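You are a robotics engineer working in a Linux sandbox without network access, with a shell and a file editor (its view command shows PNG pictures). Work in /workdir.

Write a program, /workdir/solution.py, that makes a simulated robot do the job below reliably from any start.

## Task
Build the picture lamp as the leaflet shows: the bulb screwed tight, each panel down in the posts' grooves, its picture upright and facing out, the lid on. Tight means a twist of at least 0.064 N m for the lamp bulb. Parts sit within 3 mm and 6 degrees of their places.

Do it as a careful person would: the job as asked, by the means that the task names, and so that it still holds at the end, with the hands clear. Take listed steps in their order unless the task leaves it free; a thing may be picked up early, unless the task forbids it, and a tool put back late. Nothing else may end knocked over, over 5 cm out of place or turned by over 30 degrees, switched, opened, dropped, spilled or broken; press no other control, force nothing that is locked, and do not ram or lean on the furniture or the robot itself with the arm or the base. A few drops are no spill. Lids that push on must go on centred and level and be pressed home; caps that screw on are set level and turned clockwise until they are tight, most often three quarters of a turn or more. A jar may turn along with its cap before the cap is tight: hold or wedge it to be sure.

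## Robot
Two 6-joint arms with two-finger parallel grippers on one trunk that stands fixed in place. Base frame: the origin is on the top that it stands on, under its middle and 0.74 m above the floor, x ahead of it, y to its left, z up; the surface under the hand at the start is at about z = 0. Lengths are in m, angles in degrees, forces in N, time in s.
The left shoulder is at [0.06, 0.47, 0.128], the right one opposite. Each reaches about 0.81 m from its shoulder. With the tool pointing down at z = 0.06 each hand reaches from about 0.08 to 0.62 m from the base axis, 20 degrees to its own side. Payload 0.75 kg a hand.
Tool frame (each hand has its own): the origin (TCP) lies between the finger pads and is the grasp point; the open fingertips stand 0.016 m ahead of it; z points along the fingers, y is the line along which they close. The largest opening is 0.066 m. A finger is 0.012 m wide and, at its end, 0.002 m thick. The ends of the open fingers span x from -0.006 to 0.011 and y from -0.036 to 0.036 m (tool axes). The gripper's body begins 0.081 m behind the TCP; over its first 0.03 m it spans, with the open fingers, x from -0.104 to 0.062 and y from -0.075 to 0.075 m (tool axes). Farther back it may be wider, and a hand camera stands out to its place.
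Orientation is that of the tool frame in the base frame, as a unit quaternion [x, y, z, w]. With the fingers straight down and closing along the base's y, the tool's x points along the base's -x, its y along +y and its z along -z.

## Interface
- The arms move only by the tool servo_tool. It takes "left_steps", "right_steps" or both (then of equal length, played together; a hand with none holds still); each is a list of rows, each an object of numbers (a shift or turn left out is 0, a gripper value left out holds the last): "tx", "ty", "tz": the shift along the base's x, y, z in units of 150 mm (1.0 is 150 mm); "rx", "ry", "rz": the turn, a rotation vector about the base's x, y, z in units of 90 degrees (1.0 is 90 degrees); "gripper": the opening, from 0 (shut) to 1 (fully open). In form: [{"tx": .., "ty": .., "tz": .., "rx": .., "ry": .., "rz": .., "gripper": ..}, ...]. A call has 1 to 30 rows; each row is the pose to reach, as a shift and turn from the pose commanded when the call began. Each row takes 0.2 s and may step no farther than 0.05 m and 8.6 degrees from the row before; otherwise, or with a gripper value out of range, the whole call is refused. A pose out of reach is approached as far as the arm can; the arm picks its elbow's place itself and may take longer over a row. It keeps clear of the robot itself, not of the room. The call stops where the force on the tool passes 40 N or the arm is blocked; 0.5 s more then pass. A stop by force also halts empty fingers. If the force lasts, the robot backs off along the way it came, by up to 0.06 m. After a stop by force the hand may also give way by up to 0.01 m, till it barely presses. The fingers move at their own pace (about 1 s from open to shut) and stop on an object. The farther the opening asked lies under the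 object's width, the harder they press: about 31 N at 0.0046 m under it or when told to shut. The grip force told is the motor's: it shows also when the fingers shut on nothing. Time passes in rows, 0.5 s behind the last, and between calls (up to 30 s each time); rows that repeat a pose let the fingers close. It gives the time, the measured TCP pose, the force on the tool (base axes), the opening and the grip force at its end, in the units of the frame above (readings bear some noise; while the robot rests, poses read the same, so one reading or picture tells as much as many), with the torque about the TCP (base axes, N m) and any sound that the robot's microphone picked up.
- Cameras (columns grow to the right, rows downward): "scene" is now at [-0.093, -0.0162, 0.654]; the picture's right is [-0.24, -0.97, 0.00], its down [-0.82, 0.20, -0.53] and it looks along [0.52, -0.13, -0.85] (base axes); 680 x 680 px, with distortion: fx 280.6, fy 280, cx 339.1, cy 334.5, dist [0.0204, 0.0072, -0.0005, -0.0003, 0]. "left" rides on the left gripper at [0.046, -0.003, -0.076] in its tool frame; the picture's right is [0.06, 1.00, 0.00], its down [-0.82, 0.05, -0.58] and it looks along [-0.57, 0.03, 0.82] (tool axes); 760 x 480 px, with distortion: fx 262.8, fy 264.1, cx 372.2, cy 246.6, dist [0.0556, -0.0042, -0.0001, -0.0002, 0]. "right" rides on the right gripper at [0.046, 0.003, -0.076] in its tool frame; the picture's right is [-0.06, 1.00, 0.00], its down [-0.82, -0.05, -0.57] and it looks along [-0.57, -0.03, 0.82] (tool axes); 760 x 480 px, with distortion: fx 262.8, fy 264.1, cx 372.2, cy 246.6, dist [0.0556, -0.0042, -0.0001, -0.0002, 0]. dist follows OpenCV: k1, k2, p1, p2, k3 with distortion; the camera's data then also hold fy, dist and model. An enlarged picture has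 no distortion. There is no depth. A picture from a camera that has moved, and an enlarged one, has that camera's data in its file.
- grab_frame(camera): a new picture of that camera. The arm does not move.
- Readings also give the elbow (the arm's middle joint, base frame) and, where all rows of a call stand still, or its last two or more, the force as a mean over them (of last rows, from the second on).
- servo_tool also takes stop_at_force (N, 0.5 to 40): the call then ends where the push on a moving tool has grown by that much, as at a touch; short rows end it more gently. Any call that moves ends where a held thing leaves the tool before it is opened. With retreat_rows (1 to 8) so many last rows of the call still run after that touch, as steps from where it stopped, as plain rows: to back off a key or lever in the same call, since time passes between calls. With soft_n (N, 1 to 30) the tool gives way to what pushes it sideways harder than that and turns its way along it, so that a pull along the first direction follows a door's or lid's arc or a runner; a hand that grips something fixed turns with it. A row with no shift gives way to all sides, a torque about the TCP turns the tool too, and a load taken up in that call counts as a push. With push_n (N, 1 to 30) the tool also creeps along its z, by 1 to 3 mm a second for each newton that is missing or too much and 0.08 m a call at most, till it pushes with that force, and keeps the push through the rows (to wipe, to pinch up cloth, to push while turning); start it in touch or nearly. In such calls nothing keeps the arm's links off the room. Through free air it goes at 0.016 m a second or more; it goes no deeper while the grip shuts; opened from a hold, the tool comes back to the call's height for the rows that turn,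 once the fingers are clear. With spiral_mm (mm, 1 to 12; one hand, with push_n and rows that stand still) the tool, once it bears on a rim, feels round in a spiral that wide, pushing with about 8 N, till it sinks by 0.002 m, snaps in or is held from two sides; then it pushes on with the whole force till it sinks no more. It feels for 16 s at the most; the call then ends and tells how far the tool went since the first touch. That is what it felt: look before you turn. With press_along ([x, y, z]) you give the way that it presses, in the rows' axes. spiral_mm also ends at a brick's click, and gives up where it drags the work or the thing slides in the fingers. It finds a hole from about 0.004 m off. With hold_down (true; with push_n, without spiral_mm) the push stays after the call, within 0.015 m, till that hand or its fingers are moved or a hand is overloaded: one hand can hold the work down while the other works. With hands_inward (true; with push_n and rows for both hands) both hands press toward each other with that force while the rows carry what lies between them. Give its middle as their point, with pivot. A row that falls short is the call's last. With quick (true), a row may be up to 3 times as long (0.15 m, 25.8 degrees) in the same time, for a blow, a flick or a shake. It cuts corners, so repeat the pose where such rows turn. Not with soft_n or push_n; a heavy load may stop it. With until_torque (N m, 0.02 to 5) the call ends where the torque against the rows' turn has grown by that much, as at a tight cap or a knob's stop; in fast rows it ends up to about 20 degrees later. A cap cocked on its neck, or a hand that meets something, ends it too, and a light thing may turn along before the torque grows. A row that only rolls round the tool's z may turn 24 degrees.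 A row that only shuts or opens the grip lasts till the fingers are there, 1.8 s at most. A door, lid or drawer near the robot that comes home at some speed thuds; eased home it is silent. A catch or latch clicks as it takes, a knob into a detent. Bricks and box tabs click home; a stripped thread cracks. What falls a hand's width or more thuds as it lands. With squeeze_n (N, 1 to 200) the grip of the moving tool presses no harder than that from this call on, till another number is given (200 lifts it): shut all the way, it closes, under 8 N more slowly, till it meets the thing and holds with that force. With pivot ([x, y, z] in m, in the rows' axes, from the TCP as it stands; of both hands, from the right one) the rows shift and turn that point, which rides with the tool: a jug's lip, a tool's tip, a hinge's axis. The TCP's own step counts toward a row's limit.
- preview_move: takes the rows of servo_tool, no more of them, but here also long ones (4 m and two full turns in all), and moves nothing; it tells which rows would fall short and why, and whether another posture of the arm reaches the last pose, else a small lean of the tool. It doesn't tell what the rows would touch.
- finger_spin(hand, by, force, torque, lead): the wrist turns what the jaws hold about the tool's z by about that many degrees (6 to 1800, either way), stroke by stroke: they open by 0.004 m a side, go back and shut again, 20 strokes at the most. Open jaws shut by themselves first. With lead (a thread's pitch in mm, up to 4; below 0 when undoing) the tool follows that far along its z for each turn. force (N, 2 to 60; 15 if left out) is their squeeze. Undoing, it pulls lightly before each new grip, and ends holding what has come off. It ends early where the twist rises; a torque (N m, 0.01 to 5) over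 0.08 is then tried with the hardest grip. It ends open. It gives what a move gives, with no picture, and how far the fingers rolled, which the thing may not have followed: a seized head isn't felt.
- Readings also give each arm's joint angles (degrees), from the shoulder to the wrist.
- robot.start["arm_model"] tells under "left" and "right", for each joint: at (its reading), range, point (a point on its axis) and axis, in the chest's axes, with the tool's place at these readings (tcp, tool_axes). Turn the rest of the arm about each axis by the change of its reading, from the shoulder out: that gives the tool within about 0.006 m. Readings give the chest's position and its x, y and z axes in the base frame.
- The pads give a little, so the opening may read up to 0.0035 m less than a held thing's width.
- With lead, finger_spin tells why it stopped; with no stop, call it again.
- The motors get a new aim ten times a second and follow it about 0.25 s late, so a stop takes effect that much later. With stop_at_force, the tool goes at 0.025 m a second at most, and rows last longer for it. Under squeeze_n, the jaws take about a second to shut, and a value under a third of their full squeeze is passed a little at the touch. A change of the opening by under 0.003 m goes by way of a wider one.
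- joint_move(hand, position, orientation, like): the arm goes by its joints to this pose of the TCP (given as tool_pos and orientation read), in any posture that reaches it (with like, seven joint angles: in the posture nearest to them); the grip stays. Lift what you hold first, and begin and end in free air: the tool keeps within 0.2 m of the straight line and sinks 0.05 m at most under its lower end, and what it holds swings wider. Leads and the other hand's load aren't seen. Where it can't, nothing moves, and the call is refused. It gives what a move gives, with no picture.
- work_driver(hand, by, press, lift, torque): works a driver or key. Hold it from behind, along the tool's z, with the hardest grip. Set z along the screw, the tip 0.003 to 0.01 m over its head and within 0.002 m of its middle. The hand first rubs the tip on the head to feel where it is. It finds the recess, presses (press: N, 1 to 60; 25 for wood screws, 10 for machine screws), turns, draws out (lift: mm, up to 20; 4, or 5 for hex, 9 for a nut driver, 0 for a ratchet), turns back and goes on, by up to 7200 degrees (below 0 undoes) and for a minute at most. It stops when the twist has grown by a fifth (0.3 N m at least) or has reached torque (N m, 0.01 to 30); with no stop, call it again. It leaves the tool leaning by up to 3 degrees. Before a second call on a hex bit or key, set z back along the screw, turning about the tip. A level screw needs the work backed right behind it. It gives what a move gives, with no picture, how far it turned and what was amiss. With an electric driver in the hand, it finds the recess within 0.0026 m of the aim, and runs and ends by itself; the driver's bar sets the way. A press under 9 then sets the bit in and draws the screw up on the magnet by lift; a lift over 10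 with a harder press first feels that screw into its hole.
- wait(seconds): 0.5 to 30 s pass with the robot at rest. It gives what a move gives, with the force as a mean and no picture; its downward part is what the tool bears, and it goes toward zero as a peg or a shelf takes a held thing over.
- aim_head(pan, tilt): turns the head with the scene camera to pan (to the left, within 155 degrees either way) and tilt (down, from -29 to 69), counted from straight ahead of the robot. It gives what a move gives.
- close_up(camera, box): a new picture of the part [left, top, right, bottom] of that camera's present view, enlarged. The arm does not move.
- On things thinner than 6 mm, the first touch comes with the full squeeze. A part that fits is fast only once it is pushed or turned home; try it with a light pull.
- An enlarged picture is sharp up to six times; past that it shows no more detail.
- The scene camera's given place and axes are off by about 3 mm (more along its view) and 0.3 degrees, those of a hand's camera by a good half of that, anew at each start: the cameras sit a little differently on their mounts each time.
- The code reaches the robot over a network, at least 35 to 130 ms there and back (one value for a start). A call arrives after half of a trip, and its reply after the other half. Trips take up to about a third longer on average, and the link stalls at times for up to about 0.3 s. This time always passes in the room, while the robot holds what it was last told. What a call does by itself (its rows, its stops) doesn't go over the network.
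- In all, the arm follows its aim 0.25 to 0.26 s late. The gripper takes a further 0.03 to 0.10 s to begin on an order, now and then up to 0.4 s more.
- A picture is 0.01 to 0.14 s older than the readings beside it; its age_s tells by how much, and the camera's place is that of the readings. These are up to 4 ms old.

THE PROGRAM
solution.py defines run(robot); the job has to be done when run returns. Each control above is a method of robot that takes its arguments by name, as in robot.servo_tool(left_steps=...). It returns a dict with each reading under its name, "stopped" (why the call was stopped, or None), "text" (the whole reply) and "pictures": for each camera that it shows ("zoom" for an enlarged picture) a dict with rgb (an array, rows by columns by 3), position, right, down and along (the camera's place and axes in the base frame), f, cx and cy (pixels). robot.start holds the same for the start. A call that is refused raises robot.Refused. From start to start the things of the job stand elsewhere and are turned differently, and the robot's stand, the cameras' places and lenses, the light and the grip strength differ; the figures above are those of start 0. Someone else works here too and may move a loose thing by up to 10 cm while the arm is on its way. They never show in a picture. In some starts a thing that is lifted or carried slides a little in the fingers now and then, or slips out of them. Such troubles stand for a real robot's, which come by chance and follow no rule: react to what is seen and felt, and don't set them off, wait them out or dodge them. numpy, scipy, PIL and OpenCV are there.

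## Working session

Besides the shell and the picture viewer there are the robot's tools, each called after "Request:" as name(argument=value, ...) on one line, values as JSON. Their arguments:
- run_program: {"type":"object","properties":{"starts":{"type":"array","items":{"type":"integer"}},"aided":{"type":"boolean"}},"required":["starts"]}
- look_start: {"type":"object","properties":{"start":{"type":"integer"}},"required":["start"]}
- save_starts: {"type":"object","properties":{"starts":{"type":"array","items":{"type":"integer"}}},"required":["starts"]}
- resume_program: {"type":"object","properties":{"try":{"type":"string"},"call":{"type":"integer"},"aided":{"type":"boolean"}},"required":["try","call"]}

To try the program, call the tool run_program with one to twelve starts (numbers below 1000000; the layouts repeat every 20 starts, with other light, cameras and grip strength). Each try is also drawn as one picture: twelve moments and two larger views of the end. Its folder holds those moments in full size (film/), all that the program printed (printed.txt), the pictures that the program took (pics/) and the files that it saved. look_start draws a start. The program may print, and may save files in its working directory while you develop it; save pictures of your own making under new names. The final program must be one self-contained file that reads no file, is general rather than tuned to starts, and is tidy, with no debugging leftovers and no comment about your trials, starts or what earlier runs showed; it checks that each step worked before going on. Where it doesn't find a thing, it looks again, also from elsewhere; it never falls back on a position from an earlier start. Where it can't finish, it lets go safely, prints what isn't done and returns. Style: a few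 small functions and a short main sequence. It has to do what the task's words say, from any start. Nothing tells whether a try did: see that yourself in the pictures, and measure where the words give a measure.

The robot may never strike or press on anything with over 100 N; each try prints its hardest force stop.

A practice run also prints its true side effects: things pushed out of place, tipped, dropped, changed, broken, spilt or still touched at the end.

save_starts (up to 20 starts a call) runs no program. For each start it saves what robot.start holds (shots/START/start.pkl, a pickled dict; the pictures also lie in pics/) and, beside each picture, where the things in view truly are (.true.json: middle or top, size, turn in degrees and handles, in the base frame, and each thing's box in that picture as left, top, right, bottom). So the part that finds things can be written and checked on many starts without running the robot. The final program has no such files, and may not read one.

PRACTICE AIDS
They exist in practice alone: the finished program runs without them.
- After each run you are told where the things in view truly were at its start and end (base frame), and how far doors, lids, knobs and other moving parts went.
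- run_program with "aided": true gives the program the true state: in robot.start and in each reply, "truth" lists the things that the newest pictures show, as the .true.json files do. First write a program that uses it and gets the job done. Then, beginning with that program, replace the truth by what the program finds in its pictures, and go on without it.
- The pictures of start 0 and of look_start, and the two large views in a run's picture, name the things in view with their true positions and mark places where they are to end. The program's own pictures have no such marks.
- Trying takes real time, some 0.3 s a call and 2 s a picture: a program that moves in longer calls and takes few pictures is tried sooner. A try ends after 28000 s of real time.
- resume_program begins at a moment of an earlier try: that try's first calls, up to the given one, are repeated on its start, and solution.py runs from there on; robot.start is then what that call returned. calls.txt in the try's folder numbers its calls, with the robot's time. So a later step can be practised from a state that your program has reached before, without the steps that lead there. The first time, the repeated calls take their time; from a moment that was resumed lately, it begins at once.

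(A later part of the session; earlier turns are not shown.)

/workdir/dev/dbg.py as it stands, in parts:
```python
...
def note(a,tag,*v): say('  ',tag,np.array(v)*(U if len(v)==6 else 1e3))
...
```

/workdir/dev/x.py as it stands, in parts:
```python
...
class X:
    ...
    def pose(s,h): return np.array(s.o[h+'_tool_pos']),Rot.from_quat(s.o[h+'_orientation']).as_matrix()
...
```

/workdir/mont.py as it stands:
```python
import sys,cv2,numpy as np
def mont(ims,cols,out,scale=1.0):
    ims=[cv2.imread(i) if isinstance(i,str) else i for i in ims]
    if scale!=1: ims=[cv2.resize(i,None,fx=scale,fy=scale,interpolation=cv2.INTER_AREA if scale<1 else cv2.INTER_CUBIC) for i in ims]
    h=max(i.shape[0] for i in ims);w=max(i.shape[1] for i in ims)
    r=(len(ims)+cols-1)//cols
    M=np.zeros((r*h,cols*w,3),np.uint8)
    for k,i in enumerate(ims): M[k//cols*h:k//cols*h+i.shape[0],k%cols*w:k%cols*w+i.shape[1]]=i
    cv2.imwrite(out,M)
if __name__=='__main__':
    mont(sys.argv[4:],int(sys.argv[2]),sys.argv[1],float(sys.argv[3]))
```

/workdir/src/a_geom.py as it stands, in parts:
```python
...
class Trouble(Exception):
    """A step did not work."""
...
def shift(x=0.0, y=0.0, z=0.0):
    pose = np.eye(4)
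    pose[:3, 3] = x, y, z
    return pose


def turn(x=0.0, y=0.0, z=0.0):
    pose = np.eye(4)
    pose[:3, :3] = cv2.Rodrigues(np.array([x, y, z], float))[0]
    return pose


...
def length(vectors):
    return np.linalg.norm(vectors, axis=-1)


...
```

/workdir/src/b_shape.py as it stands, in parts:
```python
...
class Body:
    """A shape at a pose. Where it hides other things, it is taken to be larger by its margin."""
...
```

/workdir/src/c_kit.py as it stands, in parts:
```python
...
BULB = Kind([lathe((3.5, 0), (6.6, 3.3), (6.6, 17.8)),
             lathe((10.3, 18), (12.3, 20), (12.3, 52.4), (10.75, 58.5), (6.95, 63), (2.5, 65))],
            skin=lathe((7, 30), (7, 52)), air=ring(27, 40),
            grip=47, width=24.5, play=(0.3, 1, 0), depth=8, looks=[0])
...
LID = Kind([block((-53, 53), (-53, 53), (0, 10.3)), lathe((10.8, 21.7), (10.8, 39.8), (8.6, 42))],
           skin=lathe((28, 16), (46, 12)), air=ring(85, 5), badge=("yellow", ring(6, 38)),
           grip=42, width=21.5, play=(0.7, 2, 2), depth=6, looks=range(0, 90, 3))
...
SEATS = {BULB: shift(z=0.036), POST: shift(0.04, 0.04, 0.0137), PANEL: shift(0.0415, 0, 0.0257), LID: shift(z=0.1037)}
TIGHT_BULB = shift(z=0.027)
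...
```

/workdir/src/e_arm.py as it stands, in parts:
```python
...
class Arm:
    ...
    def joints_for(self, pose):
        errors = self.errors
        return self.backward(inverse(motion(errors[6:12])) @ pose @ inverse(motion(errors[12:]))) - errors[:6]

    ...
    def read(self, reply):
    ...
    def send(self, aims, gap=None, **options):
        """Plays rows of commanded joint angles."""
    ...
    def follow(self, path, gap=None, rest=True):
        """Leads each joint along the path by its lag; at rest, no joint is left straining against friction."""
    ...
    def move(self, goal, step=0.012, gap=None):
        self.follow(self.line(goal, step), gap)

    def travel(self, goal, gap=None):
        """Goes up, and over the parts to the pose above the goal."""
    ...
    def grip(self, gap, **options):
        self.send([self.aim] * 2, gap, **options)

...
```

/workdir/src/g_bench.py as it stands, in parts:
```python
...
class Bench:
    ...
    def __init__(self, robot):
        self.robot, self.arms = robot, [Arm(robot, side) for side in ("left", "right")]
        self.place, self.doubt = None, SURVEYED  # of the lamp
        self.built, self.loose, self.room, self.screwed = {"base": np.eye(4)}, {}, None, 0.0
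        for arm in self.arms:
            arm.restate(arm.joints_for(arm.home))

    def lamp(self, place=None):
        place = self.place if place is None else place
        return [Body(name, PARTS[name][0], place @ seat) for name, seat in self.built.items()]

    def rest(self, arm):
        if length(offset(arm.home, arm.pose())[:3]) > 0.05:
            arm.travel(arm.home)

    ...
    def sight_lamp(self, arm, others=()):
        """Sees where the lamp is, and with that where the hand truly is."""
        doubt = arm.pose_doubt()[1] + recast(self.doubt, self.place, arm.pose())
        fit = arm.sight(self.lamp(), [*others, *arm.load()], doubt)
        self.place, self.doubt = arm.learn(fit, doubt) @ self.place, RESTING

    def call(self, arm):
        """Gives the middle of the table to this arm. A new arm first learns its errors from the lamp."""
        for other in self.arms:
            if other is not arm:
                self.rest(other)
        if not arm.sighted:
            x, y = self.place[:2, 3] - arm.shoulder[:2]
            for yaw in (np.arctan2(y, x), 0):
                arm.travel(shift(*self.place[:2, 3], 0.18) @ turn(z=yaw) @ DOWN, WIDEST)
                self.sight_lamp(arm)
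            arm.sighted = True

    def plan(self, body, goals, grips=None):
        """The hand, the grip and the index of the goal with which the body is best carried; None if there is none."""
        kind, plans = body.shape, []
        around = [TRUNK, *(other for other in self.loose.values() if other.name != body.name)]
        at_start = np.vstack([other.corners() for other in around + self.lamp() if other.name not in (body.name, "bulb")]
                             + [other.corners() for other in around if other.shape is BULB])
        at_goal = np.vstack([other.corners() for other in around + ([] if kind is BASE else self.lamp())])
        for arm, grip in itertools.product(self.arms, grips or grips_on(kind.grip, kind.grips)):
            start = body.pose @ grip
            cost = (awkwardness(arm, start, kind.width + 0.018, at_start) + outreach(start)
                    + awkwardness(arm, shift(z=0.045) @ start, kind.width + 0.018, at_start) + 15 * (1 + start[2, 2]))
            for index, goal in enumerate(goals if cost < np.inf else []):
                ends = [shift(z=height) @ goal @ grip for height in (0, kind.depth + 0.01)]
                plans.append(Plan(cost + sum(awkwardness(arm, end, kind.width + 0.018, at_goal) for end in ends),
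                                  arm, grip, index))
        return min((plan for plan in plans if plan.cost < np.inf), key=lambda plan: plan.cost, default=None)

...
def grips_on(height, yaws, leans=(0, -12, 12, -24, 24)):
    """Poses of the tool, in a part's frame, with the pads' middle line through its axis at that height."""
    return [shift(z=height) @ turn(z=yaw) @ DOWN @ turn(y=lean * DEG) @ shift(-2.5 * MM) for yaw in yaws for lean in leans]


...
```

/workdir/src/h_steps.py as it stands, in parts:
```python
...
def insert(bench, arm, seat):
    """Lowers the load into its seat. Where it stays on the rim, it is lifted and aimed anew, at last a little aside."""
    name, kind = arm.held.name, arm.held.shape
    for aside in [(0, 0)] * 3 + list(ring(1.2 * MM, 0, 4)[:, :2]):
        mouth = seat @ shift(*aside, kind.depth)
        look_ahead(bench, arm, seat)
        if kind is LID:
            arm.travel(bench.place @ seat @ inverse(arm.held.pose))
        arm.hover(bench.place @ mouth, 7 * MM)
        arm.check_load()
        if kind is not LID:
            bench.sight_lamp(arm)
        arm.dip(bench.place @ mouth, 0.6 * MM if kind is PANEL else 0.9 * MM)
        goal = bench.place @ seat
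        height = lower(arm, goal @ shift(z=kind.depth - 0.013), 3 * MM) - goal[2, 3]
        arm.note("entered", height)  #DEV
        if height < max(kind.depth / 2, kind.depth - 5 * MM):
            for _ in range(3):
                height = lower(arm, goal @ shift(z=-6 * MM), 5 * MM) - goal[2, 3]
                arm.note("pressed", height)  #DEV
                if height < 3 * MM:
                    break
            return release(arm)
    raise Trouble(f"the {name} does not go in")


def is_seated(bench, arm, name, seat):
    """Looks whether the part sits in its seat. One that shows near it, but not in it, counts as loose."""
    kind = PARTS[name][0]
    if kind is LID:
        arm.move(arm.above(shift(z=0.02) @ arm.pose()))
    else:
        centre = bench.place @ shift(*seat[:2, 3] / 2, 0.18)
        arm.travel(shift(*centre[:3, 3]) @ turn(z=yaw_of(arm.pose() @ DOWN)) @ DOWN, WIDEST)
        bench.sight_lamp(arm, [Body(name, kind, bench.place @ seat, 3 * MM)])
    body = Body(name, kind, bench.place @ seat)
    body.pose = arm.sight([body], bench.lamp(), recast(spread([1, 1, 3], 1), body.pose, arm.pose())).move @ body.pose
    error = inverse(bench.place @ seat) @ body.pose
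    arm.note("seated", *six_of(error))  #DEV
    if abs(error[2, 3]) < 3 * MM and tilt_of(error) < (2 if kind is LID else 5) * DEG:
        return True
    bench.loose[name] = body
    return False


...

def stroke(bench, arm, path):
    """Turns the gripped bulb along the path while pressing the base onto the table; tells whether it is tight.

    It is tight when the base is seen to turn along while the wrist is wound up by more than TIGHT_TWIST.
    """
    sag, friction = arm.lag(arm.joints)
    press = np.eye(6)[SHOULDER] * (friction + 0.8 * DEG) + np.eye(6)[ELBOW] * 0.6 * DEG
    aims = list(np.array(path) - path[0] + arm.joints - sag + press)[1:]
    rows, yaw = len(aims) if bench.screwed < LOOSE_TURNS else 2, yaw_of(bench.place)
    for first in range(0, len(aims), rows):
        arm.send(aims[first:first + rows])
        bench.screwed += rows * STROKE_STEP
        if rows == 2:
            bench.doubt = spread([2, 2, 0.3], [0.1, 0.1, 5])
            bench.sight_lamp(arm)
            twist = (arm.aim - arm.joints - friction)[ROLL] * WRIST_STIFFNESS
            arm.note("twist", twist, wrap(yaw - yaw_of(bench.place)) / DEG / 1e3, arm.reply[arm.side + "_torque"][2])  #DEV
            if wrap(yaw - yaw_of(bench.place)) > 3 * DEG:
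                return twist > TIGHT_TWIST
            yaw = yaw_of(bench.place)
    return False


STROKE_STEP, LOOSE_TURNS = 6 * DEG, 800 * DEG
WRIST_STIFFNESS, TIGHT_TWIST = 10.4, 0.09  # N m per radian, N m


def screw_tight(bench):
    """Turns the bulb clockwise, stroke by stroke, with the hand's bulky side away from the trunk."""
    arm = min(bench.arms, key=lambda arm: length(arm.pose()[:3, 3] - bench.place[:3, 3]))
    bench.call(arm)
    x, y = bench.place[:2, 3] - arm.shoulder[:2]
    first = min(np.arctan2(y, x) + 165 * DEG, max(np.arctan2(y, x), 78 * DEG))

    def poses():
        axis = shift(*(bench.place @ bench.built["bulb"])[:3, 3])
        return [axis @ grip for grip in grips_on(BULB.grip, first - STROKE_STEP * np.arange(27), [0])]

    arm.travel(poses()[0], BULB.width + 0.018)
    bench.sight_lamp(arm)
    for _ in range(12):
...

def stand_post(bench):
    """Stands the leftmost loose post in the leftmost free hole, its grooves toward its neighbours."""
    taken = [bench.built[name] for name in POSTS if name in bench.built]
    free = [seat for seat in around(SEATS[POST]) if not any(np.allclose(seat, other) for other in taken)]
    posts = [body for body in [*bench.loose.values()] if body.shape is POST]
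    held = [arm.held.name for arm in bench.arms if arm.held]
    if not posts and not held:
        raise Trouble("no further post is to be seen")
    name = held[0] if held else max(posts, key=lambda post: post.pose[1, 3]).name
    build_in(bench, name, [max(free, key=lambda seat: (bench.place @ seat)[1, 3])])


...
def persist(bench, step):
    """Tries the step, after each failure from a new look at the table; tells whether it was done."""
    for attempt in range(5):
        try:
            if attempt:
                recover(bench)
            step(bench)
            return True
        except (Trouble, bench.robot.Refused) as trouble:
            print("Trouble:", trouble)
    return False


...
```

View /workdir/v/a.png

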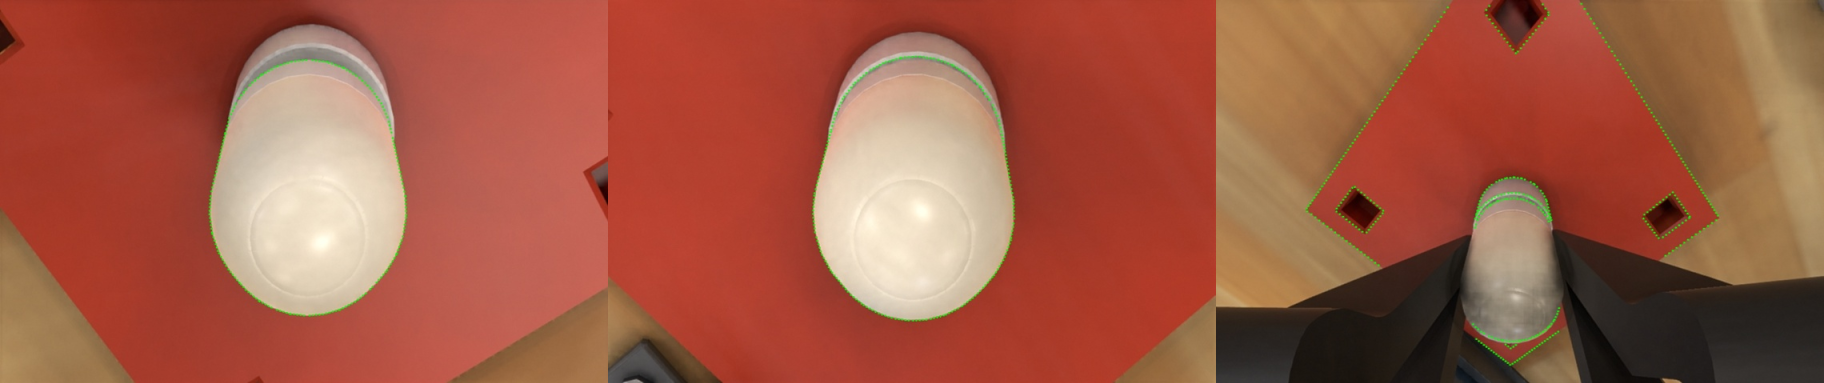

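```bash
cd /workdir; cat > rep.py <<'E'
def rep(f,a,b,cnt=1):
    f='/workdir/'+f; s=open(f).read(); assert s.count(a)==cnt,(s.count(a),a); open(f,'w').write(s.replace(a,b))
def between(f,a,z,b):
    f='/workdir/'+f; s=open(f).read(); i=s.index(a); j=s.index(z,i) if z else len(s); open(f,'w').write(s[:i]+b+s[j:])
E
python - <<'E'
from rep import *
between('src/g_bench.py','    def call(self, arm):','    def plan(','''    def inspect(self, arm, others=()):
        """Looks at the lamp aslant, from the arm's own side."""
        x, y = self.place[:2, 3] - arm.shoulder[:2]
        arm.travel(shift(*self.place[:2, 3], 0.18) @ turn(z=np.arctan2(y, x)) @ DOWN @ shift(0.08), WIDEST)
        self.sight_lamp(arm, others)

    def call(self, arm):
        """Gives the middle of the table to this arm. A new arm first learns its errors from the lamp."""
        for other in self.arms:
            if other is not arm:
                self.rest(other)
        if not arm.sighted:
            self.inspect(arm)
            arm.travel(shift(*self.place[:2, 3], 0.18) @ DOWN)
            self.sight_lamp(arm)
            arm.sighted = True

''')
between('src/h_steps.py','    if kind is LID:\n        arm.move(arm.above','    body = Body(name, kind, bench.place @ seat)\n','''    bench.inspect(arm, [Body(name, kind, bench.place @ seat, 3 * MM)])
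''')
between('src/h_steps.py','def stroke(','def stand_post(','''def stroke(bench, arm, path):
    """Turns the gripped bulb along the path, pressing the base onto the table; stops where the twist has risen."""
    sag, friction = arm.lag(arm.joints)
    press = np.eye(6)[SHOULDER] * (friction + 0.8 * DEG) + np.eye(6)[ELBOW] * 0.6 * DEG
    aims = list(np.array(path) - path[0] + arm.joints - sag + press)[1:]
    rows = len(aims) // 2 if bench.screwed < LOOSE_TURNS else 2
    for first in range(0, len(aims), rows):
        arm.send(aims[first:first + rows])
        bench.screwed += rows * STROKE_STEP
        twist = (arm.aim - arm.joints)[ROLL] * WRIST_STIFFNESS
        arm.note("twist", twist, arm.reply[arm.side + "_torque"][2], arm.reply[arm.side + "_force"][2] / 1e3)  #DEV
        if bench.twists and twist > np.median(bench.twists) + TIGHT_TWIST:
            return True
        bench.twists.append(twist)
    return False


STROKE_STEP, LOOSE_TURNS = 6 * DEG, 800 * DEG
WRIST_STIFFNESS, TIGHT_TWIST = 10.4, 0.16  # N m per radian, N m


def screw_tight(bench):
    """Turns the bulb clockwise, stroke by stroke, with the hand's bulky side away from the trunk."""
    arm = min(bench.arms, key=lambda arm: length(arm.pose()[:3, 3] - bench.place[:3, 3]))
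    bench.call(arm)
    x, y = bench.place[:2, 3] - arm.shoulder[:2]
    first = min(np.arctan2(y, x) + 165 * DEG, max(np.arctan2(y, x), 78 * DEG))

    def poses():
        axis = shift(*(bench.place @ bench.built["bulb"])[:3, 3])
        return [axis @ grip for grip in grips_on(BULB.grip, first - STROKE_STEP * np.arange(27), [0])]

    arm.travel(poses()[0], BULB.width + 0.018)
    bench.sight_lamp(arm)
    for _ in range(12):
        arm.move(poses()[0])
        arm.grip(0)
        if arm.gap < BULB.width - 4 * MM:
            raise Trouble("the fingers did not get the bulb")
        path = [arm.joints_for(pose) for pose in poses()]
        tight = stroke(bench, arm, path)
        arm.follow([arm.joints])
        arm.grip(BULB.width + 0.018)
        bench.built["bulb"] = shift(z=max(TIGHT_BULB[2, 3], SEATS[BULB][2, 3] - bench.screwed * 2.9 * MM / (2 * np.pi)))
        if tight:
            del bench.built["bulb"]
            seated = is_seated(bench, arm, "bulb", TIGHT_BULB)
            bench.built["bulb"] = TIGHT_BULB
            if seated:
                return
            raise Trouble("the bulb is stuck above its seat")
        arm.follow([joints for joints in path[::-1] if joints[ROLL] < arm.joints[ROLL]])
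        bench.sight_lamp(arm)
    raise Trouble("the bulb does not come tight")


''')
rep('src/c_kit.py','(12.3, 20), (12.3, 52.4), (10.75, 58.5)','(12.4, 20), (12.4, 52.4), (10.8, 58.5)')
rep('src/h_steps.py','for attempt in range(5):','for attempt in range(ATTEMPTS):')
rep('src/h_steps.py','STROKE_STEP, LOOSE_TURNS = ','ATTEMPTS = 2\nSTROKE_STEP, LOOSE_TURNS = ')
E
grep -h -A8 '"lamp bulb"' shots/0/pics/*scene*.true.json | head -20; cat dev/x.py | head -30
```

```text
{"time_s": 0.0, "things": [{"name": "lamp base", "centre": [0.173, -0.069, 0.022], "size": [0.108, 0.108, 0.044], "yaw": 137.0, "tilt": 0, "foot_top_z": [0.0, 0.044], "box": [304, 350, 366, 411]}, {"name": "corner post", "centre": [0.24, -0.182, 0.053], "size": [0.016, 0.016, 0.096], "yaw": 90.0, "tilt": 0, "foot_top_z": [0.005, 0.101], "box": [368, 324, 380, 349]}, {"name": "corner post", "centre": [0.24, -0.229, 0.053], "size": [0.016, 0.016, 0.096], "yaw": 90.0, "tilt": 0, "foot_top_z": [0.005, 0.101], "box": [386, 321, 399, 346]}, {"name": "corner post", "centre": [0.24, -0.276, 0.053], "size": [0.016, 0.016, 0.096], "yaw": 0.0, "tilt": 0, "foot_top_z": [0.005, 0.101], "box": [403, 317, 418, 342]}, {"name": "corner post", "centre": [0.24, -0.323, 0.053], "size": [0.016, 0.016, 0.096], "yaw": -90.0, "tilt": 0, "foot_top_z": [0.005, 0.101], "box": [420, 313, 436, 338]}, {"name": "white picture panel", "centre": [0.371, 0.06, 0.044], "size": [0.071, 0.003, 0.082], "yaw": -90.0, "tilt": 2, "foot_top_z": [0.003, 0.085], "box": [253, 305, 286, 327]}, {"name": "yellow picture panel", "centre": [0.241, 0.165, 0.044], "size": [0.071, 0.003, 0.082], "yaw": -90.0, "tilt": 2, "foot_top_z": [0.003, 0.085], "box": [209, 358, 251, 379]}, {"name": "blue picture panel", "centre": [0.241, 0.06, 0.044], "size": [0.071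, 0.003, 0.082], "yaw": -90.0, "tilt": 2, "foot_top_z": [0.003, 0.085], "box": [258, 348, 293, 369]}, {"name": "green picture panel", "centre": [0.371, 0.165, 0.044], "size": [0.071, 0.003, 0.082], "yaw": -90.0, "tilt": 2, "foot_top_z": [0.003, 0.085], "box": [209, 312, 247, 334]}, {"name": "lamp lid", "centre": [0.367, -0.341, 0.021], "size": [0.106, 0.106, 0.042], "yaw": -120.0, "tilt": 0, "foot_top_z": [0.0, 0.042], "box": [390, 282, 431, 320]}, {"name": "lamp bulb", "centre": [0.333, -0.193, 0.033], "size": [0.025, 0.024, 0.065], "yaw": -163.0, "tilt": 0, "foot_top_z": [0.0, 0.065], "box": [362, 304, 372, 322]}, {"name": "leaflet", "centre": [0.554, -0.013, 0.133], "size": [0.42, 0.193, 0.265], "yaw": -86.0, "tilt": 0, "foot_top_z": [0.0, 0.265], "box": [178, 167, 364, 314]}, {"name": "wiring chart", "centre": [0.47, -0.496, 0.098], "size": [0.36, 0.133, 0.196], "yaw": 0.0, "tilt": 0, "foot_top_z": [0.0, 0.196], "box": [405, 176, 495, 316]}, {"name": "sun gear", "centre": [0.32, 0.395, 0.028], "size": [0.034, 0.034, 0.056], "yaw": -90.0, "tilt": 0, "foot_top_z": [0.0, 0.056], "box": [126, 358, 149, 375]}, {"name": "gearbox crank", "centre": [0.41, 0.4, 0.016], "size": [0.054, 0.022, 0.032], "yaw": -20.0, "tilt": 0, "foot_top_z": [0.0, 0.032], "box": [134, 325, 150, 349]}, {"name": "shaft cap", "centre": [0.24, 0.405, 0.006], "size": [0.018, 0.018, 0.012], "yaw": 0.0, "tilt": 0, "foot_top_z": [0.0, 0.012], "box": [126, 396, 137, 405]}]}
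# development helpers for exploration runs
import numpy as np, pickle, os, time
from scipy.spatial.transform import Rotation as Rot
np.set_printoptions(precision=4,suppress=True,linewidth=200)
class Log:
    def __init__(s,robot):
        s.r=robot; s.start=robot.start; s.Refused=robot.Refused; s.f=open('log.pkl','wb'); s.n=0
        s.put('start',{},robot.start,0)
    def put(s,name,kw,o,dt):
        o=dict(o); o['pictures']={c:{k:v for k,v in p.items() if k!='rgb'} for c,p in o.get('pictures',{}).items()}
        pickle.dump((s.n,name,kw,o,dt),s.f); s.f.flush()
    def __getattr__(s,name):
        def f(**kw):
            t=time.time(); o=getattr(s.r,name)(**kw); s.n+=1; s.put(name,kw,o,time.time()-t); return o
        return f
def down(yaw,pitch=0,roll=0):
    return Rot.from_euler('z',yaw,degrees=True).as_matrix()@np.diag([-1.,1,-1])@Rot.from_euler('yx',[pitch,roll],degrees=True).as_matrix()
class X:
    def __init__(s,robot):
        s.r=Log(robot); s.o=robot.start
        s.cmd={h:s.pose(h) for h in('left','right')}
    def pose(s,h): return np.array(s.o[h+'_tool_pos']),Rot.from_quat(s.o[h+'_orientation']).as_matrix()
    def rel(s,h,d,rv=(0,0,0),g=None,step=.03,hold=0,n=None,**kw):
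        d=np.array(d,float); rv=np.array(rv,float)
        N=n or max(1,int(np.ceil(max(np.linalg.norm(d)/step,np.degrees(np.linalg.norm(rv))/8))))
        if N>30-hold:
            s.rel(h,d/2,rv/2,g,step,0,**kw); return s.rel(h,d/2,rv/2,g,step,hold,**kw)
        rows=[]
        for i in list(range(1,N+1))+[N]*hold:
            a=d*i/N/.15; b=rv*i/N/(np.pi/2)
```

Request:
run_program(starts=[20,21,22], aided=true)

```text
start 20: the program crashed; ended at 131 s after 75 calls; force stops 0; side effects: lp bulb is still touched; picture: runs/019_start20/film.png
truly, at the start (base frame, m): lamp base middle [0.173, -0.069, 0.022], turned 137.0 degrees; corner post middle [0.24, -0.182, 0.053], turned 90.0 degrees; corner post middle [0.24, -0.229, 0.053], turned 90.0 degrees; corner post middle [0.24, -0.276, 0.053], turned 0.0 degrees; corner post middle [0.24, -0.323, 0.053], turned -90.0 degrees; white picture panel middle [0.371, 0.06, 0.044], turned -90.0 degrees; yellow picture panel middle [0.241, 0.165, 0.044], turned -90.0 degrees; blue picture panel middle [0.241, 0.06, 0.044], turned -90.0 degrees; green picture panel middle [0.371, 0.165, 0.044], turned -90.0 degrees; lamp lid middle [0.367, -0.341, 0.021], turned -120.0 degrees; lamp bulb middle [0.333, -0.193, 0.033], turned -163.0 degrees; leaflet middle [0.554, -0.013, 0.133], turned -86.0 degrees; wiring chart middle [0.47, -0.496, 0.098], turned 0.0 degrees; sun gear middle [0.32, 0.395, 0.028], turned -90.0 degrees; shaft cap middle [0.24, 0.405, 0.006], turned 0.0 degrees
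truly, at the end (base frame, m): lamp base middle [0.162, 0.001, 0.022], turned 105.0 degrees; corner post middle [0.24, -0.182, 0.053], turned 90.0 degrees; corner post middle [0.24, -0.229, 0.053], turned 90.0 degrees; corner post middle [0.24, -0.276, 0.053], turned 0.0 degrees; corner post middle [0.24, -0.323, 0.053], turned -90.0 degrees; white picture panel middle [0.371, 0.06, 0.044], turned -90.0 degrees; yellow picture panel middle [0.241, 0.165, 0.044], turned -90.0 degrees; blue picture panel middle [0.241, 0.06, 0.044], turned -90.0 degrees; green picture panel middle [0.371, 0.165, 0.044], turned -90.0 degrees; lamp lid middle [0.367, -0.341, 0.021], turned -120.0 degrees; lamp bulb middle [0.162, 0.001, 0.067], turned 134.0 degrees; sun gear middle [0.32, 0.395, 0.028], turned -90.0 degrees; shaft cap middle [0.24, 0.405, 0.006], turned 0.0 degrees; planet gear middle [0.298, 0.459, 0.009], turned -68.0 degrees; planet gear middle [0.232, 0.479, 0.009], turned -68.0 degrees; gearbox crank middle [0.41, 0.4, 0.016], turned -20.0 degrees
Traceback (most recent call last):
  File "solution.py", line 3, in run
    def run(robot): main(robot)
                    ~~~~^^^^^^^
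  File "/workdir/dev/dbg.py", line 46, in main
    if not persist(bench,STEPS[i][1]): _print('NOT DONE',STEPS[i][0]); break
           ~~~~~~~^^^^^^^^^^^^^^^^^^^
  File "/workdir/src/h_steps.py", line 249, in persist
    step(bench)
    ~~~~^^^^^^^
  File "/workdir/src/h_steps.py", line 188, in screw_tight
    tight = stroke(bench, arm, path)
  File "/workdir/src/h_steps.py", line 158, in stroke
    if bench.twists and twist > np.median(bench.twists) + TIGHT_TWIST:
       ^^^^^^^^^^^^
AttributeError: 'Bench' object has no attribute 'twists'

start 21: the program crashed; ended at 116 s after 68 calls; force stops 0; side effects: lp bulb is still touched; picture: runs/019_start21/film.png
truly, at the start (base frame, m): lamp base middle [0.382, -0.02, 0.022], turned -83.0 degrees; corner post middle [0.24, -0.132, 0.053], turned 90.0 degrees; corner post middle [0.24, -0.179, 0.053], turned 90.0 degrees; corner post middle [0.24, -0.226, 0.053], turned 0.0 degrees; corner post middle [0.24, -0.273, 0.053], turned -90.0 degrees; white picture panel middle [0.371, 0.11, 0.044], turned -90.0 degrees; yellow picture panel middle [0.241, 0.215, 0.044], turned -90.0 degrees; blue picture panel middle [0.241, 0.11, 0.044], turned -90.0 degrees; green picture panel middle [0.371, 0.215, 0.044], turned -90.0 degrees; lamp lid middle [0.373, -0.245, 0.021], turned -14.0 degrees; lamp bulb middle [0.188, -0.221, 0.033], turned 29.0 degrees; wiring chart middle [0.47, -0.446, 0.098], turned 0.0 degrees; leaflet middle [0.642, -0.095, 0.133], turned -77.0 degrees; sun gear middle [0.32, 0.445, 0.028], turned -90.0 degrees; gearbox crank middle [0.41, 0.45, 0.016], turned -20.0 degrees
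truly, at the end (base frame, m): lamp base middle [0.171, -0.001, 0.022], turned -45.0 degrees; corner post middle [0.24, -0.132, 0.053], turned 90.0 degrees; corner post middle [0.24, -0.179, 0.053], turned 90.0 degrees; corner post middle [0.24, -0.226, 0.053], turned 0.0 degrees; corner post middle [0.24, -0.273, 0.053], turned -90.0 degrees; white picture panel middle [0.371, 0.11, 0.044], turned -90.0 degrees; yellow picture panel middle [0.241, 0.215, 0.044], turned -90.0 degrees; blue picture panel middle [0.241, 0.11, 0.044], turned -90.0 degrees; green picture panel middle [0.371, 0.215, 0.044], turned -90.0 degrees; lamp lid middle [0.373, -0.245, 0.021], turned -14.0 degrees; lamp bulb middle [0.171, -0.001, 0.068], turned -4.0 degrees; sun gear middle [0.32, 0.445, 0.028], turned -90.0 degrees; shaft cap middle [0.24, 0.455, 0.006], turned 0.0 degrees; planet gear middle [0.298, 0.509, 0.009], turned -68.0 degrees; planet gear middle [0.232, 0.529, 0.009], turned -68.0 degrees; gearbox crank middle [0.41, 0.45, 0.016], turned -20.0 degrees
Traceback (most recent call last):
  File "solution.py", line 3, in run
    def run(robot): main(robot)
                    ~~~~^^^^^^^
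  File "/workdir/dev/dbg.py", line 46, in main
    if not persist(bench,STEPS[i][1]): _print('NOT DONE',STEPS[i][0]); break
           ~~~~~~~^^^^^^^^^^^^^^^^^^^
  File "/workdir/src/h_steps.py", line 249, in persist
    step(bench)
    ~~~~^^^^^^^
  File "/workdir/src/h_steps.py", line 188, in screw_tight
    tight = stroke(bench, arm, path)
  File "/workdir/src/h_steps.py", line 158, in stroke
    if bench.twists and twist > np.median(bench.twists) + TIGHT_TWIST:
       ^^^^^^^^^^^^
AttributeError: 'Bench' object has no attribute 'twists'

start 22: the program crashed; ended at 122 s after 74 calls; force stops 0; side effects: lp bulb is still touched; picture: runs/019_start22/film.png
truly, at the start (base frame, m): lamp base middle [0.257, -0.011, 0.022], turned 103.0 degrees; corner post middle [0.24, -0.132, 0.053], turned 90.0 degrees; corner post middle [0.24, -0.179, 0.053], turned 90.0 degrees; corner post middle [0.24, -0.226, 0.053], turned 0.0 degrees; corner post middle [0.24, -0.273, 0.053], turned -90.0 degrees; white picture panel middle [0.371, 0.11, 0.044], turned -90.0 degrees; yellow picture panel middle [0.241, 0.215, 0.044], turned -90.0 degrees; blue picture panel middle [0.241, 0.11, 0.044], turned -90.0 degrees; green picture panel middle [0.371, 0.215, 0.044], turned -90.0 degrees; lamp lid middle [0.412, -0.197, 0.021], turned 88.0 degrees; lamp bulb middle [0.104, -0.277, 0.033], turned 84.0 degrees; leaflet middle [0.602, -0.062, 0.133], turned -92.0 degrees; wiring chart middle [0.47, -0.446, 0.098], turned 0.0 degrees
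truly, at the end (base frame, m): lamp base middle [0.171, -0.003, 0.022], turned 135.0 degrees; corner post middle [0.24, -0.132, 0.053], turned 90.0 degrees; corner post middle [0.24, -0.179, 0.053], turned 90.0 degrees; corner post middle [0.24, -0.226, 0.053], turned 0.0 degrees; corner post middle [0.24, -0.273, 0.053], turned -90.0 degrees; white picture panel middle [0.371, 0.11, 0.044], turned -90.0 degrees; yellow picture panel middle [0.241, 0.215, 0.044], turned -90.0 degrees; blue picture panel middle [0.241, 0.11, 0.044], turned -90.0 degrees; green picture panel middle [0.371, 0.215, 0.044], turned -90.0 degrees; lamp lid middle [0.412, -0.197, 0.021], turned 88.0 degrees; lamp bulb middle [0.171, -0.003, 0.068], turned 51.0 degrees; sun gear middle [0.32, 0.445, 0.028], turned -90.0 degrees; shaft cap middle [0.24, 0.455, 0.006], turned 0.0 degrees; planet gear middle [0.298, 0.509, 0.009], turned -68.0 degrees; planet gear middle [0.232, 0.529, 0.009], turned -68.0 degrees; gearbox crank middle [0.41, 0.45, 0.016], turned -20.0 degrees
Traceback (most recent call last):
  File "solution.py", line 3, in run
    def run(robot): main(robot)
                    ~~~~^^^^^^^
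  File "/workdir/dev/dbg.py", line 46, in main
    if not persist(bench,STEPS[i][1]): _print('NOT DONE',STEPS[i][0]); break
           ~~~~~~~^^^^^^^^^^^^^^^^^^^
  File "/workdir/src/h_steps.py", line 249, in persist
    step(bench)
    ~~~~^^^^^^^
  File "/workdir/src/h_steps.py", line 188, in screw_tight
    tight = stroke(bench, arm, path)
  File "/workdir/src/h_steps.py", line 158, in stroke
    if bench.twists and twist > np.median(bench.twists) + TIGHT_TWIST:
       ^^^^^^^^^^^^
AttributeError: 'Bench' object has no attribute 'twists'
```

```bash
cd /workdir; grep -h "STEP 3\|seated " runs/019*/dev.txt; python - <<'E'
from rep import *
rep('src/g_bench.py','''self.built, self.loose, self.room, self.screwed = {"base": np.eye(4)}, {}, None, 0.0
''','''self.built, self.loose, self.room = {"base": np.eye(4)}, {}, None
        self.screwed, self.twists = 0.0, []  # how far the bulb was turned, and against what twists
''')
E
python -m pyflakes --version; python -m pylint --version; python -m pycodestyle --version
```

```text
69   f017 r is_seated bulb 1 found 0.91 206 [-0.4236 -1.3261  1.8027 -0.3278  0.2135  0.0164] gap 66.0
69    seated [-0.7649 -1.166   1.8009 -0.2587  0.2935  0.0165]
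69 STEP 3 screwing the bulb tight real 134
62   f015 r is_seated bulb 1 found 0.88 206 [-0.2827 -1.4368  2.0469 -0.6033  0.1786 -0.0597] gap 66.1
62    seated [-1.2229 -0.8055  2.0469 -0.296   0.5552 -0.0602]
62 STEP 3 screwing the bulb tight real 119
68   f017 r is_seated bulb 1 found 0.89 206 [-0.5471 -1.7513  2.1252 -0.4539  0.1503 -0.0825] gap 66.2
68    seated [-1.6169 -0.869   2.1245 -0.2194  0.4247 -0.0828]
68 STEP 3 screwing the bulb tight real 126
python3.13: No module named pyflakes
python3.13: No module named pylint
python3.13: No module named pycodestyle
```

Request:
run_program(starts=[20,21], aided=true)

```text
start 20: the program ran to its end; ended at 720 s after 400 calls; force stops 0; side effects: none; picture: runs/020_start20/film.png
truly, at the start (base frame, m): lamp base middle [0.173, -0.069, 0.022], turned 137.0 degrees; corner post middle [0.24, -0.182, 0.053], turned 90.0 degrees; corner post middle [0.24, -0.229, 0.053], turned 90.0 degrees; corner post middle [0.24, -0.276, 0.053], turned 0.0 degrees; corner post middle [0.24, -0.323, 0.053], turned -90.0 degrees; white picture panel middle [0.371, 0.06, 0.044], turned -90.0 degrees; yellow picture panel middle [0.241, 0.165, 0.044], turned -90.0 degrees; blue picture panel middle [0.241, 0.06, 0.044], turned -90.0 degrees; green picture panel middle [0.371, 0.165, 0.044], turned -90.0 degrees; lamp lid middle [0.367, -0.341, 0.021], turned -120.0 degrees; lamp bulb middle [0.333, -0.193, 0.033], turned -163.0 degrees; leaflet middle [0.554, -0.013, 0.133], turned -86.0 degrees; wiring chart middle [0.47, -0.496, 0.098], turned 0.0 degrees; sun gear middle [0.32, 0.395, 0.028], turned -90.0 degrees; shaft cap middle [0.24, 0.405, 0.006], turned 0.0 degrees
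truly, at the end (base frame, m): lamp base middle [0.162, 0.0, 0.022], turned 103.0 degrees; corner post middle [0.192, 0.048, 0.062], turned 14.0 degrees; corner post middle [0.114, 0.03, 0.062], turned 102.0 degrees; corner post middle [0.21, -0.029, 0.062], turned -77.0 degrees; corner post middle [0.133, -0.048, 0.062], turned -167.0 degrees; white picture panel middle [0.172, -0.04, 0.067], turned 14.0 degrees; yellow picture panel middle [0.203, 0.01, 0.067], turned 103.0 degrees; blue picture panel middle [0.153, 0.04, 0.067], turned -167.0 degrees; green picture panel middle [0.122, -0.009, 0.067], turned -77.0 degrees; lamp lid middle [0.163, 0.0, 0.123], turned -167.0 degrees; lamp bulb middle [0.162, 0.0, 0.06], turned -164.0 degrees; sun gear middle [0.32, 0.395, 0.028], turned -90.0 degrees; shaft cap middle [0.24, 0.405, 0.006], turned 0.0 degrees; planet gear middle [0.298, 0.459, 0.009], turned -68.0 degrees; planet gear middle [0.232, 0.479, 0.009], turned -68.0 degrees; gearbox crank middle [0.41, 0.4, 0.016], turned -20.0 degrees
398 built

start 21: the program ran to its end; ended at 336 s after 183 calls; force stops 0; side effects: none; picture: runs/020_start21/film.png
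truly, at the start (base frame, m): lamp base middle [0.382, -0.02, 0.022], turned -83.0 degrees; corner post middle [0.24, -0.132, 0.053], turned 90.0 degrees; corner post middle [0.24, -0.179, 0.053], turned 90.0 degrees; corner post middle [0.24, -0.226, 0.053], turned 0.0 degrees; corner post middle [0.24, -0.273, 0.053], turned -90.0 degrees; white picture panel middle [0.371, 0.11, 0.044], turned -90.0 degrees; yellow picture panel middle [0.241, 0.215, 0.044], turned -90.0 degrees; blue picture panel middle [0.241, 0.11, 0.044], turned -90.0 degrees; green picture panel middle [0.371, 0.215, 0.044], turned -90.0 degrees; lamp lid middle [0.373, -0.245, 0.021], turned -14.0 degrees; lamp bulb middle [0.188, -0.221, 0.033], turned 29.0 degrees; wiring chart middle [0.47, -0.446, 0.098], turned 0.0 degrees; leaflet middle [0.642, -0.095, 0.133], turned -77.0 degrees; sun gear middle [0.32, 0.445, 0.028], turned -90.0 degrees; gearbox crank middle [0.41, 0.45, 0.016], turned -20.0 degrees
truly, at the end (base frame, m): lamp base middle [0.175, -0.001, 0.022], turned -49.0 degrees; corner post middle [0.24, -0.132, 0.053], turned 90.0 degrees; corner post middle [0.24, -0.179, 0.053], turned 90.0 degrees; corner post middle [0.24, -0.226, 0.053], turned 0.0 degrees; corner post middle [0.24, -0.273, 0.053], turned -90.0 degrees; white picture panel middle [0.371, 0.11, 0.044], turned -90.0 degrees; yellow picture panel middle [0.241, 0.215, 0.044], turned -90.0 degrees; blue picture panel middle [0.241, 0.11, 0.044], turned -90.0 degrees; green picture panel middle [0.371, 0.215, 0.044], turned -90.0 degrees; lamp lid middle [0.373, -0.245, 0.021], turned -14.0 degrees; lamp bulb middle [0.175, -0.001, 0.06], turned 56.0 degrees; sun gear middle [0.32, 0.445, 0.028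], turned -90.0 degrees; shaft cap middle [0.24, 0.455, 0.006], turned 0.0 degrees; planet gear middle [0.298, 0.509, 0.009], turned -68.0 degrees; wiring chart middle [0.47, -0.446, 0.098], turned 0.0 degrees; gearbox crank middle [0.41, 0.45, 0.016], turned -20.0 degrees
145 Trouble: the bulb is stuck above its seat
181 Trouble: the bulb is stuck above its seat
181 NOT DONE screwing the bulb tight
```

```bash
cd /workdir; sed -i 's/^np.set_printoptions(precision=4/np.set_printoptions(precision=1/' dev/x.py; grep -v "sight_lamp\|check_load\| pick .* found\|is_seated" runs/020_start20/dev.txt | sed -E 's/(\.[0-9])[0-9]+/\1/g' | tr -s ' '; grep "twist\|seated " runs/020_start21/dev.txt| sed -E 's/(\.[0-9])[0-9]+/\1/g' | tr -s ' ' | tr '\n' ';'
```

```text
2 STEP 0 finding the parts real 3
10 f001 survey [171.7 -70.4] {'lid': 0.7, 'bll': 0.7, 'grl': 0.7, 'whl': 0.6, 'yel': 0.7, 'po1': 0.6, 'po2': 0.6, 'po3': 0.7, 'po4': 0.6, 'bub': 0.5}
10 STEP 1 setting out the base real 21
16 pick base left cost 0.0 lean 0 [171.8 -69.9 -0.0]
35 STEP 2 setting the bulb in real 71
35 pick bulb right cost 0.0 lean 0 [ 333.0 -195.1 0.2]
63 dip 3 [ 0.1 -0.4 -4.8 -0.1 -0.0 0.0]
64 entered [-0.0]
65 pressed [-0.1]
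72 seated [-0.7 -1.4 1.8 -0.1 0.2 -0.0]
72 STEP 3 screwing the bulb tight real 137
78 twist [99.1 40. 19.7 ]
79 twist [110.3 50. 14.5 ]
86 twist [34.9 30. 17.4 ]
87 twist [ 40.2 -20. 13.3 ]
94 twist [49.6 40. 16.5 ]
95 twist [35.3 40. 12.3 ]
102 twist [66.0 50. 13.9 ]
103 twist [66.9 40. 17.1 ]
110 twist [117.1 10. 18.1 ]
111 twist [125.9 30. 17.8 ]
118 twist [95.3 70. 20.2 ]
119 twist [107.7 50. 14.6 ]
126 twist [52.7 10. 10.9 ]
127 twist [ 95.7 -10. 15.2 ]
128 twist [71.1 20. 15.3 ]
129 twist [35.2 10. 17.2 ]
130 twist [130.7 50. 17.6 ]
131 twist [102.4 50. 17.8 ]
132 twist [110.4 50. 14.7 ]
133 twist [122.7 70. 18.8 ]
134 twist [122.0 80. 19.2 ]
135 twist [74.4 40. 16.5 ]
136 twist [70.8 40. 16.6 ]
137 twist [159.2 130. 14.1 ]
138 twist [187.9 150. 18.8 ]
145 twist [314.7 330. 10.4 ]
151 seated [-0.7 -1.2 2.5 0.1 0.0 0.0]
151 STEP 4 post 1 real 281
151 pick post 3 right cost 0.0 lean 0 [ 239.9 -183.8 4.8]
168 dip 2 [ 0.4 -1.2 -2.2 0.2 -0.2 0.0]
169 entered [3.2]
170 pressed [-0.8]
177 seated [-0.1 -0.1 0.4 0.0 0.2 -1.8]
177 STEP 5 post 2 real 322
177 pick post 4 right cost 0.1 lean 0 [ 239.9 -231.2 4.9]
195 dip 3 [-0.6 -0.4 -2.3 0.2 0.0 -0.1]
196 entered [0.2]
197 pressed [0.1]
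204 seated [ 0.5 0.0 -1.6 0.2 0.7 0.0]
204 STEP 6 post 3 real 365
204 pick post 1 right cost 0.1 lean 0 [ 240.1 -278.8 4.6]
224 dip 5 [-0.0 -0.6 -5.9 -0.1 -0.2 -0.0]
225 entered [-0.5]
226 pressed [-0.8]
233 seated [-0.9 0.6 -0.7 -0.0 0.3 0.2]
233 STEP 7 post 4 real 412
233 pick post 2 right cost 0.2 lean 0 [ 240.0 -325.9 4.9]
250 dip 2 [ 0.3 0.1 -2.5 0.1 -0.1 -0.0]
251 entered [-0.2]
252 pressed [-0.4]
259 seated [ 0.3 0.5 -0.4 -0.0 -0.1 -0.0]
259 STEP 8 the white panel real 457
259 pick white panel left cost 1.0 lean 0 [375.5 59.4 3.3]
277 dip 1 [-0.1 0.2 -1.9 0.0 0.2 -0.1]
278 entered [70.7]
279 pressed [-1.3]
286 seated [-0.4 0.3 1.8 0.0 -0.7 0.1]
286 STEP 9 the yellow panel real 510
286 pick yellow panel left cost 0.1 lean 0 [243.1 166.6 3.1]
303 dip 2 [ 0.2 0.1 -2.5 0.1 -0.0 0.0]
304 entered [70.2]
305 pressed [-2.8]
312 seated [-0.1 -0.0 -0.5 0.0 -0.1 0.0 ]
312 STEP 10 the blue panel real 570
312 pick blue panel left cost 0.5 lean 0 [243.3 59.8 3.0]
333 dip 6 [-0.5 -0.2 -3.0 -0.1 -0.0 0.2]
334 entered [70.6]
335 pressed [-2.9]
342 seated [ 0.5 -0.2 2.2 0.0 0.2 -0.0]
342 STEP 11 the green panel real 640
342 pick green panel left cost 0.7 lean 0 [375.7 167.0 2.8]
358 dip 1 [-0.3 0.6 -6.1 -0.8 0.2 0.3]
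359 entered [70.2]
360 pressed [-1.1]
367 seated [-0.0 0.0 -0.6 -0.0 0.0 0.0]
367 STEP 12 the lid real 702
367 pick lid right cost 0.1 lean 0 [ 367.1 -343.6 -0.3]
389 dip 4 [ 1.5 0.9 -5.0 -0.4 0.0 -0.1]
390 entered [-1.7]
391 pressed [-1.8]
398 seated [ 0.2 -0.1 -2.0 -0.2 0.0 0.3]
398 !! built
65 f015 r is_seated bulb 1 found 0.8 204 [-0.5 -1.6 1.9 -0.4 0.1 -0.0] gap 65.9;65 seated [-1.5 -0.8 1.9 -0.2 0.4 -0.0];71 twist [101.3 20. 16.3 ];72 twist [78.7 30. 16. ];79 twist [60.9 30. 17.3 ];80 twist [81.9 0. 16.2 ];87 twist [118.1 50. 17. ];88 twist [119.1 70. 16.8 ];95 twist [87.0 40. 13.6 ];96 twist [53.1 60. 17.5 ];103 twist [55.1 70. 9.9 ];104 twist [95.9 80. 16.1 ];111 twist [107.9 60. 16.8 ];112 twist [118.2 80. 15.8 ];119 twist [102.5 70. 10.6 ];120 twist [111.0 10. 12.8 ];121 twist [113.2 70. 16.7 ];122 twist [85.9 50. 16.5 ];123 twist [102.9 60. 16. ];124 twist [101.5 40. 17.4 ];125 twist [100.4 70. 17.2 ];126 twist [137.0 70. 10.1 ];127 twist [95.8 40. 17. ];128 twist [85.8 30. 17. ];129 twist [114.0 80. 13. ];130 twist [60.0 40. 16.6 ];131 twist [100.2 120. 17.1 ];138 twist [118.5 170. 8.8 ];139 twist [324.2 440. 11.7 ];145 f025 r is_seated bulb 1 found 0.9 204 [-0.4 -1.4 3.0 0.1 0.0 0.1] gap 65.5;145 seated [-1.2 -0.7 3.0 0.1 -0.0 0.1];175 twist [308.0 350. 10.5 ];181 f031 l is_seated bulb 1 found 0.8 204 [-0.4 1.6 3.0 0.1 -0.1 -0.0] gap 65.9;181 seated [-1.4 0.8 3.0 0.2 0.0 -0.0];
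```

View /workdir/runs/020_start20/film.png

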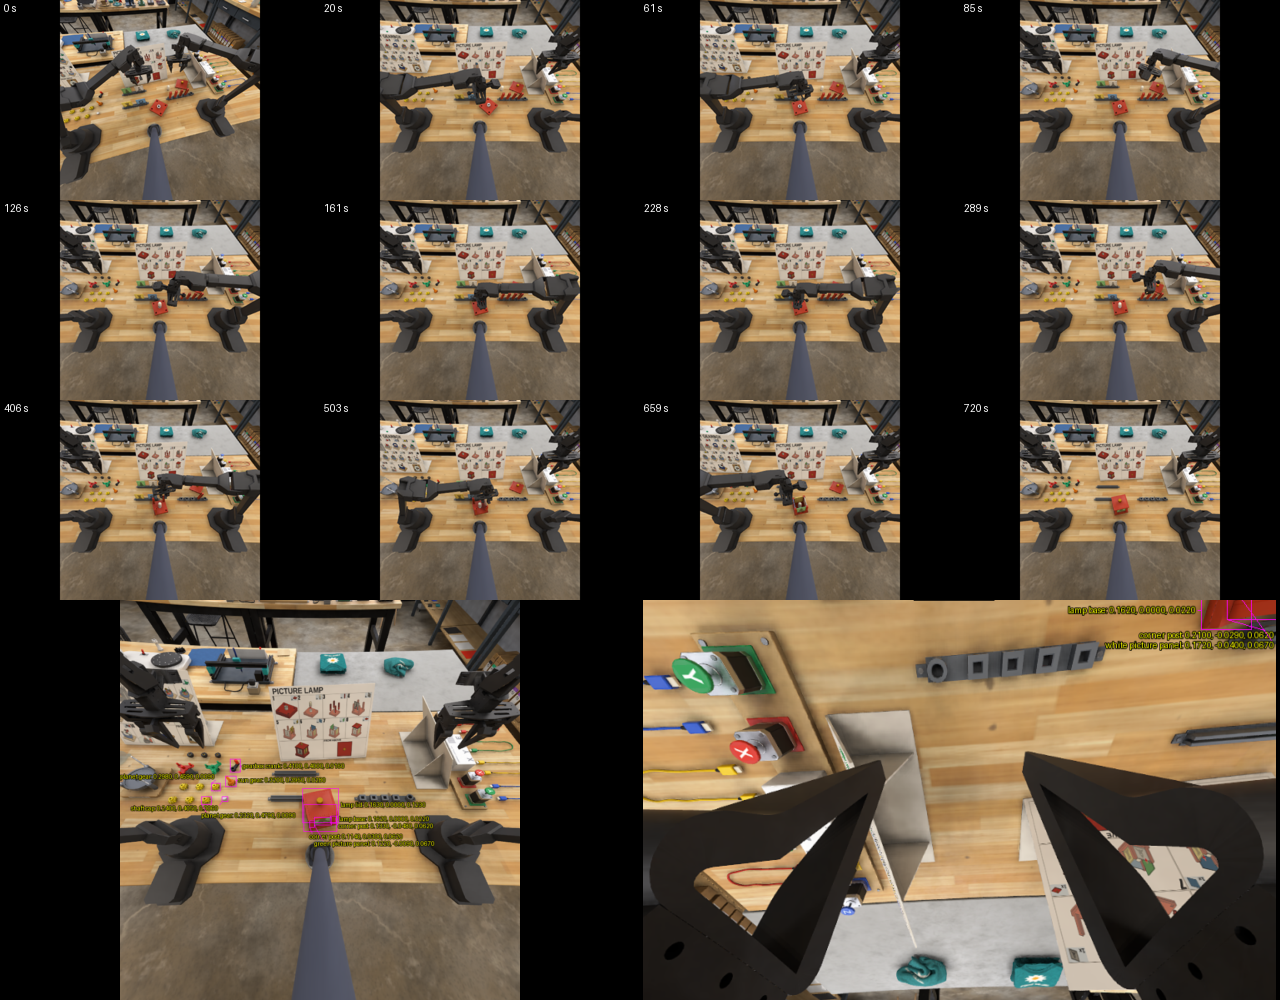

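```bash
cd /workdir; ls runs/020_start20/film runs/020_start20 | grep -v "^f[0-9]" | tr '\n' ' '; ls v | tr '\n' ' '; grep "is_seated\|lid" runs/020_start20/dev.txt | tail -8 | cut -c1-70; ls runs/020_start20/pics | head -16 | tr '\n' ' '
```

```text
runs/020_start20: calls.txt dev.txt film film.png lag.pkl log.pkl pics printed.txt s0.pkl s1.pkl s10.pkl s11.pkl s12.pkl s2.pkl s3.pkl s4.pkl s5.pkl s6.pkl s7.pkl s8.pkl s9.pkl solution.py  runs/020_start20/film: 00_0s.png 01_20s.png 02_61s.png 03_85s.png 04_126s.png 05_161s.png 06_228s.png 07_289s.png 08_406s.png 09_503s.png 10_659s.png 11_720s.png a.png b.png res.pkl 367   f091 l is_seated green panel 1 found 0.86 104 [ 0.0409 -0.0629 -
367 STEP 12 the lid real 702
367   pick lid right cost 0.1 lean 0 [ 367.1847 -343.6743   -0.3221]
372   f092 r pick lid 1 found 0.91 345 [-1.6904  2.3374 -2.0856 -0.890
374   f093 r pick lid 1 found 0.89 318 [ 0.292   1.2677  0.0489  0.021
380   f094 r check_load lid 1 found 0.91 248 [ 0.4633 -0.0642 -0.1507 
385   f096 r check_load lid 1 found 0.94 247 [ 0.0868  0.0195  0.008  
398   f098 r is_seated lid 1 found 0.84 539 [ 0.2447 -0.0528 -2.0151 -
000_left.json 000_left.png 000_right.json 000_right.png 000_scene.json 000_scene.png 005_scene.json 005_scene.png 006_zoom.json 006_zoom.png 007_zoom.json 007_zoom.png 008_zoom.json 008_zoom.png 009_zoom.json 009_zoom.png 
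```

```bash
cd /workdir; R=runs/020_start20; python mont.py v/a.png 3 0.7 $R/f017.jpg runs/020_start21/f025.jpg $R/f095.jpg $R/f097.jpg $R/f098.jpg $R/f090.jpg; grep "f09[057]" $R/dev.txt
```

```text
366   f090 l sight_lamp base 9 found 0.74 867 [ 0.5302 -0.6446  0.3124 -0.231  -0.0422  0.0753] gap 66.0
381   f095 r sight_lamp base 10 found 0.77 558 [-2.2161  1.0855 -0.1378 -0.1364  0.3549  0.5137] gap 20.7
397   f097 r sight_lamp base 10 found 0.75 216 [ 1.0571  1.6393  0.1357  0.2164 -0.0512 -0.1837] gap 65.8
```

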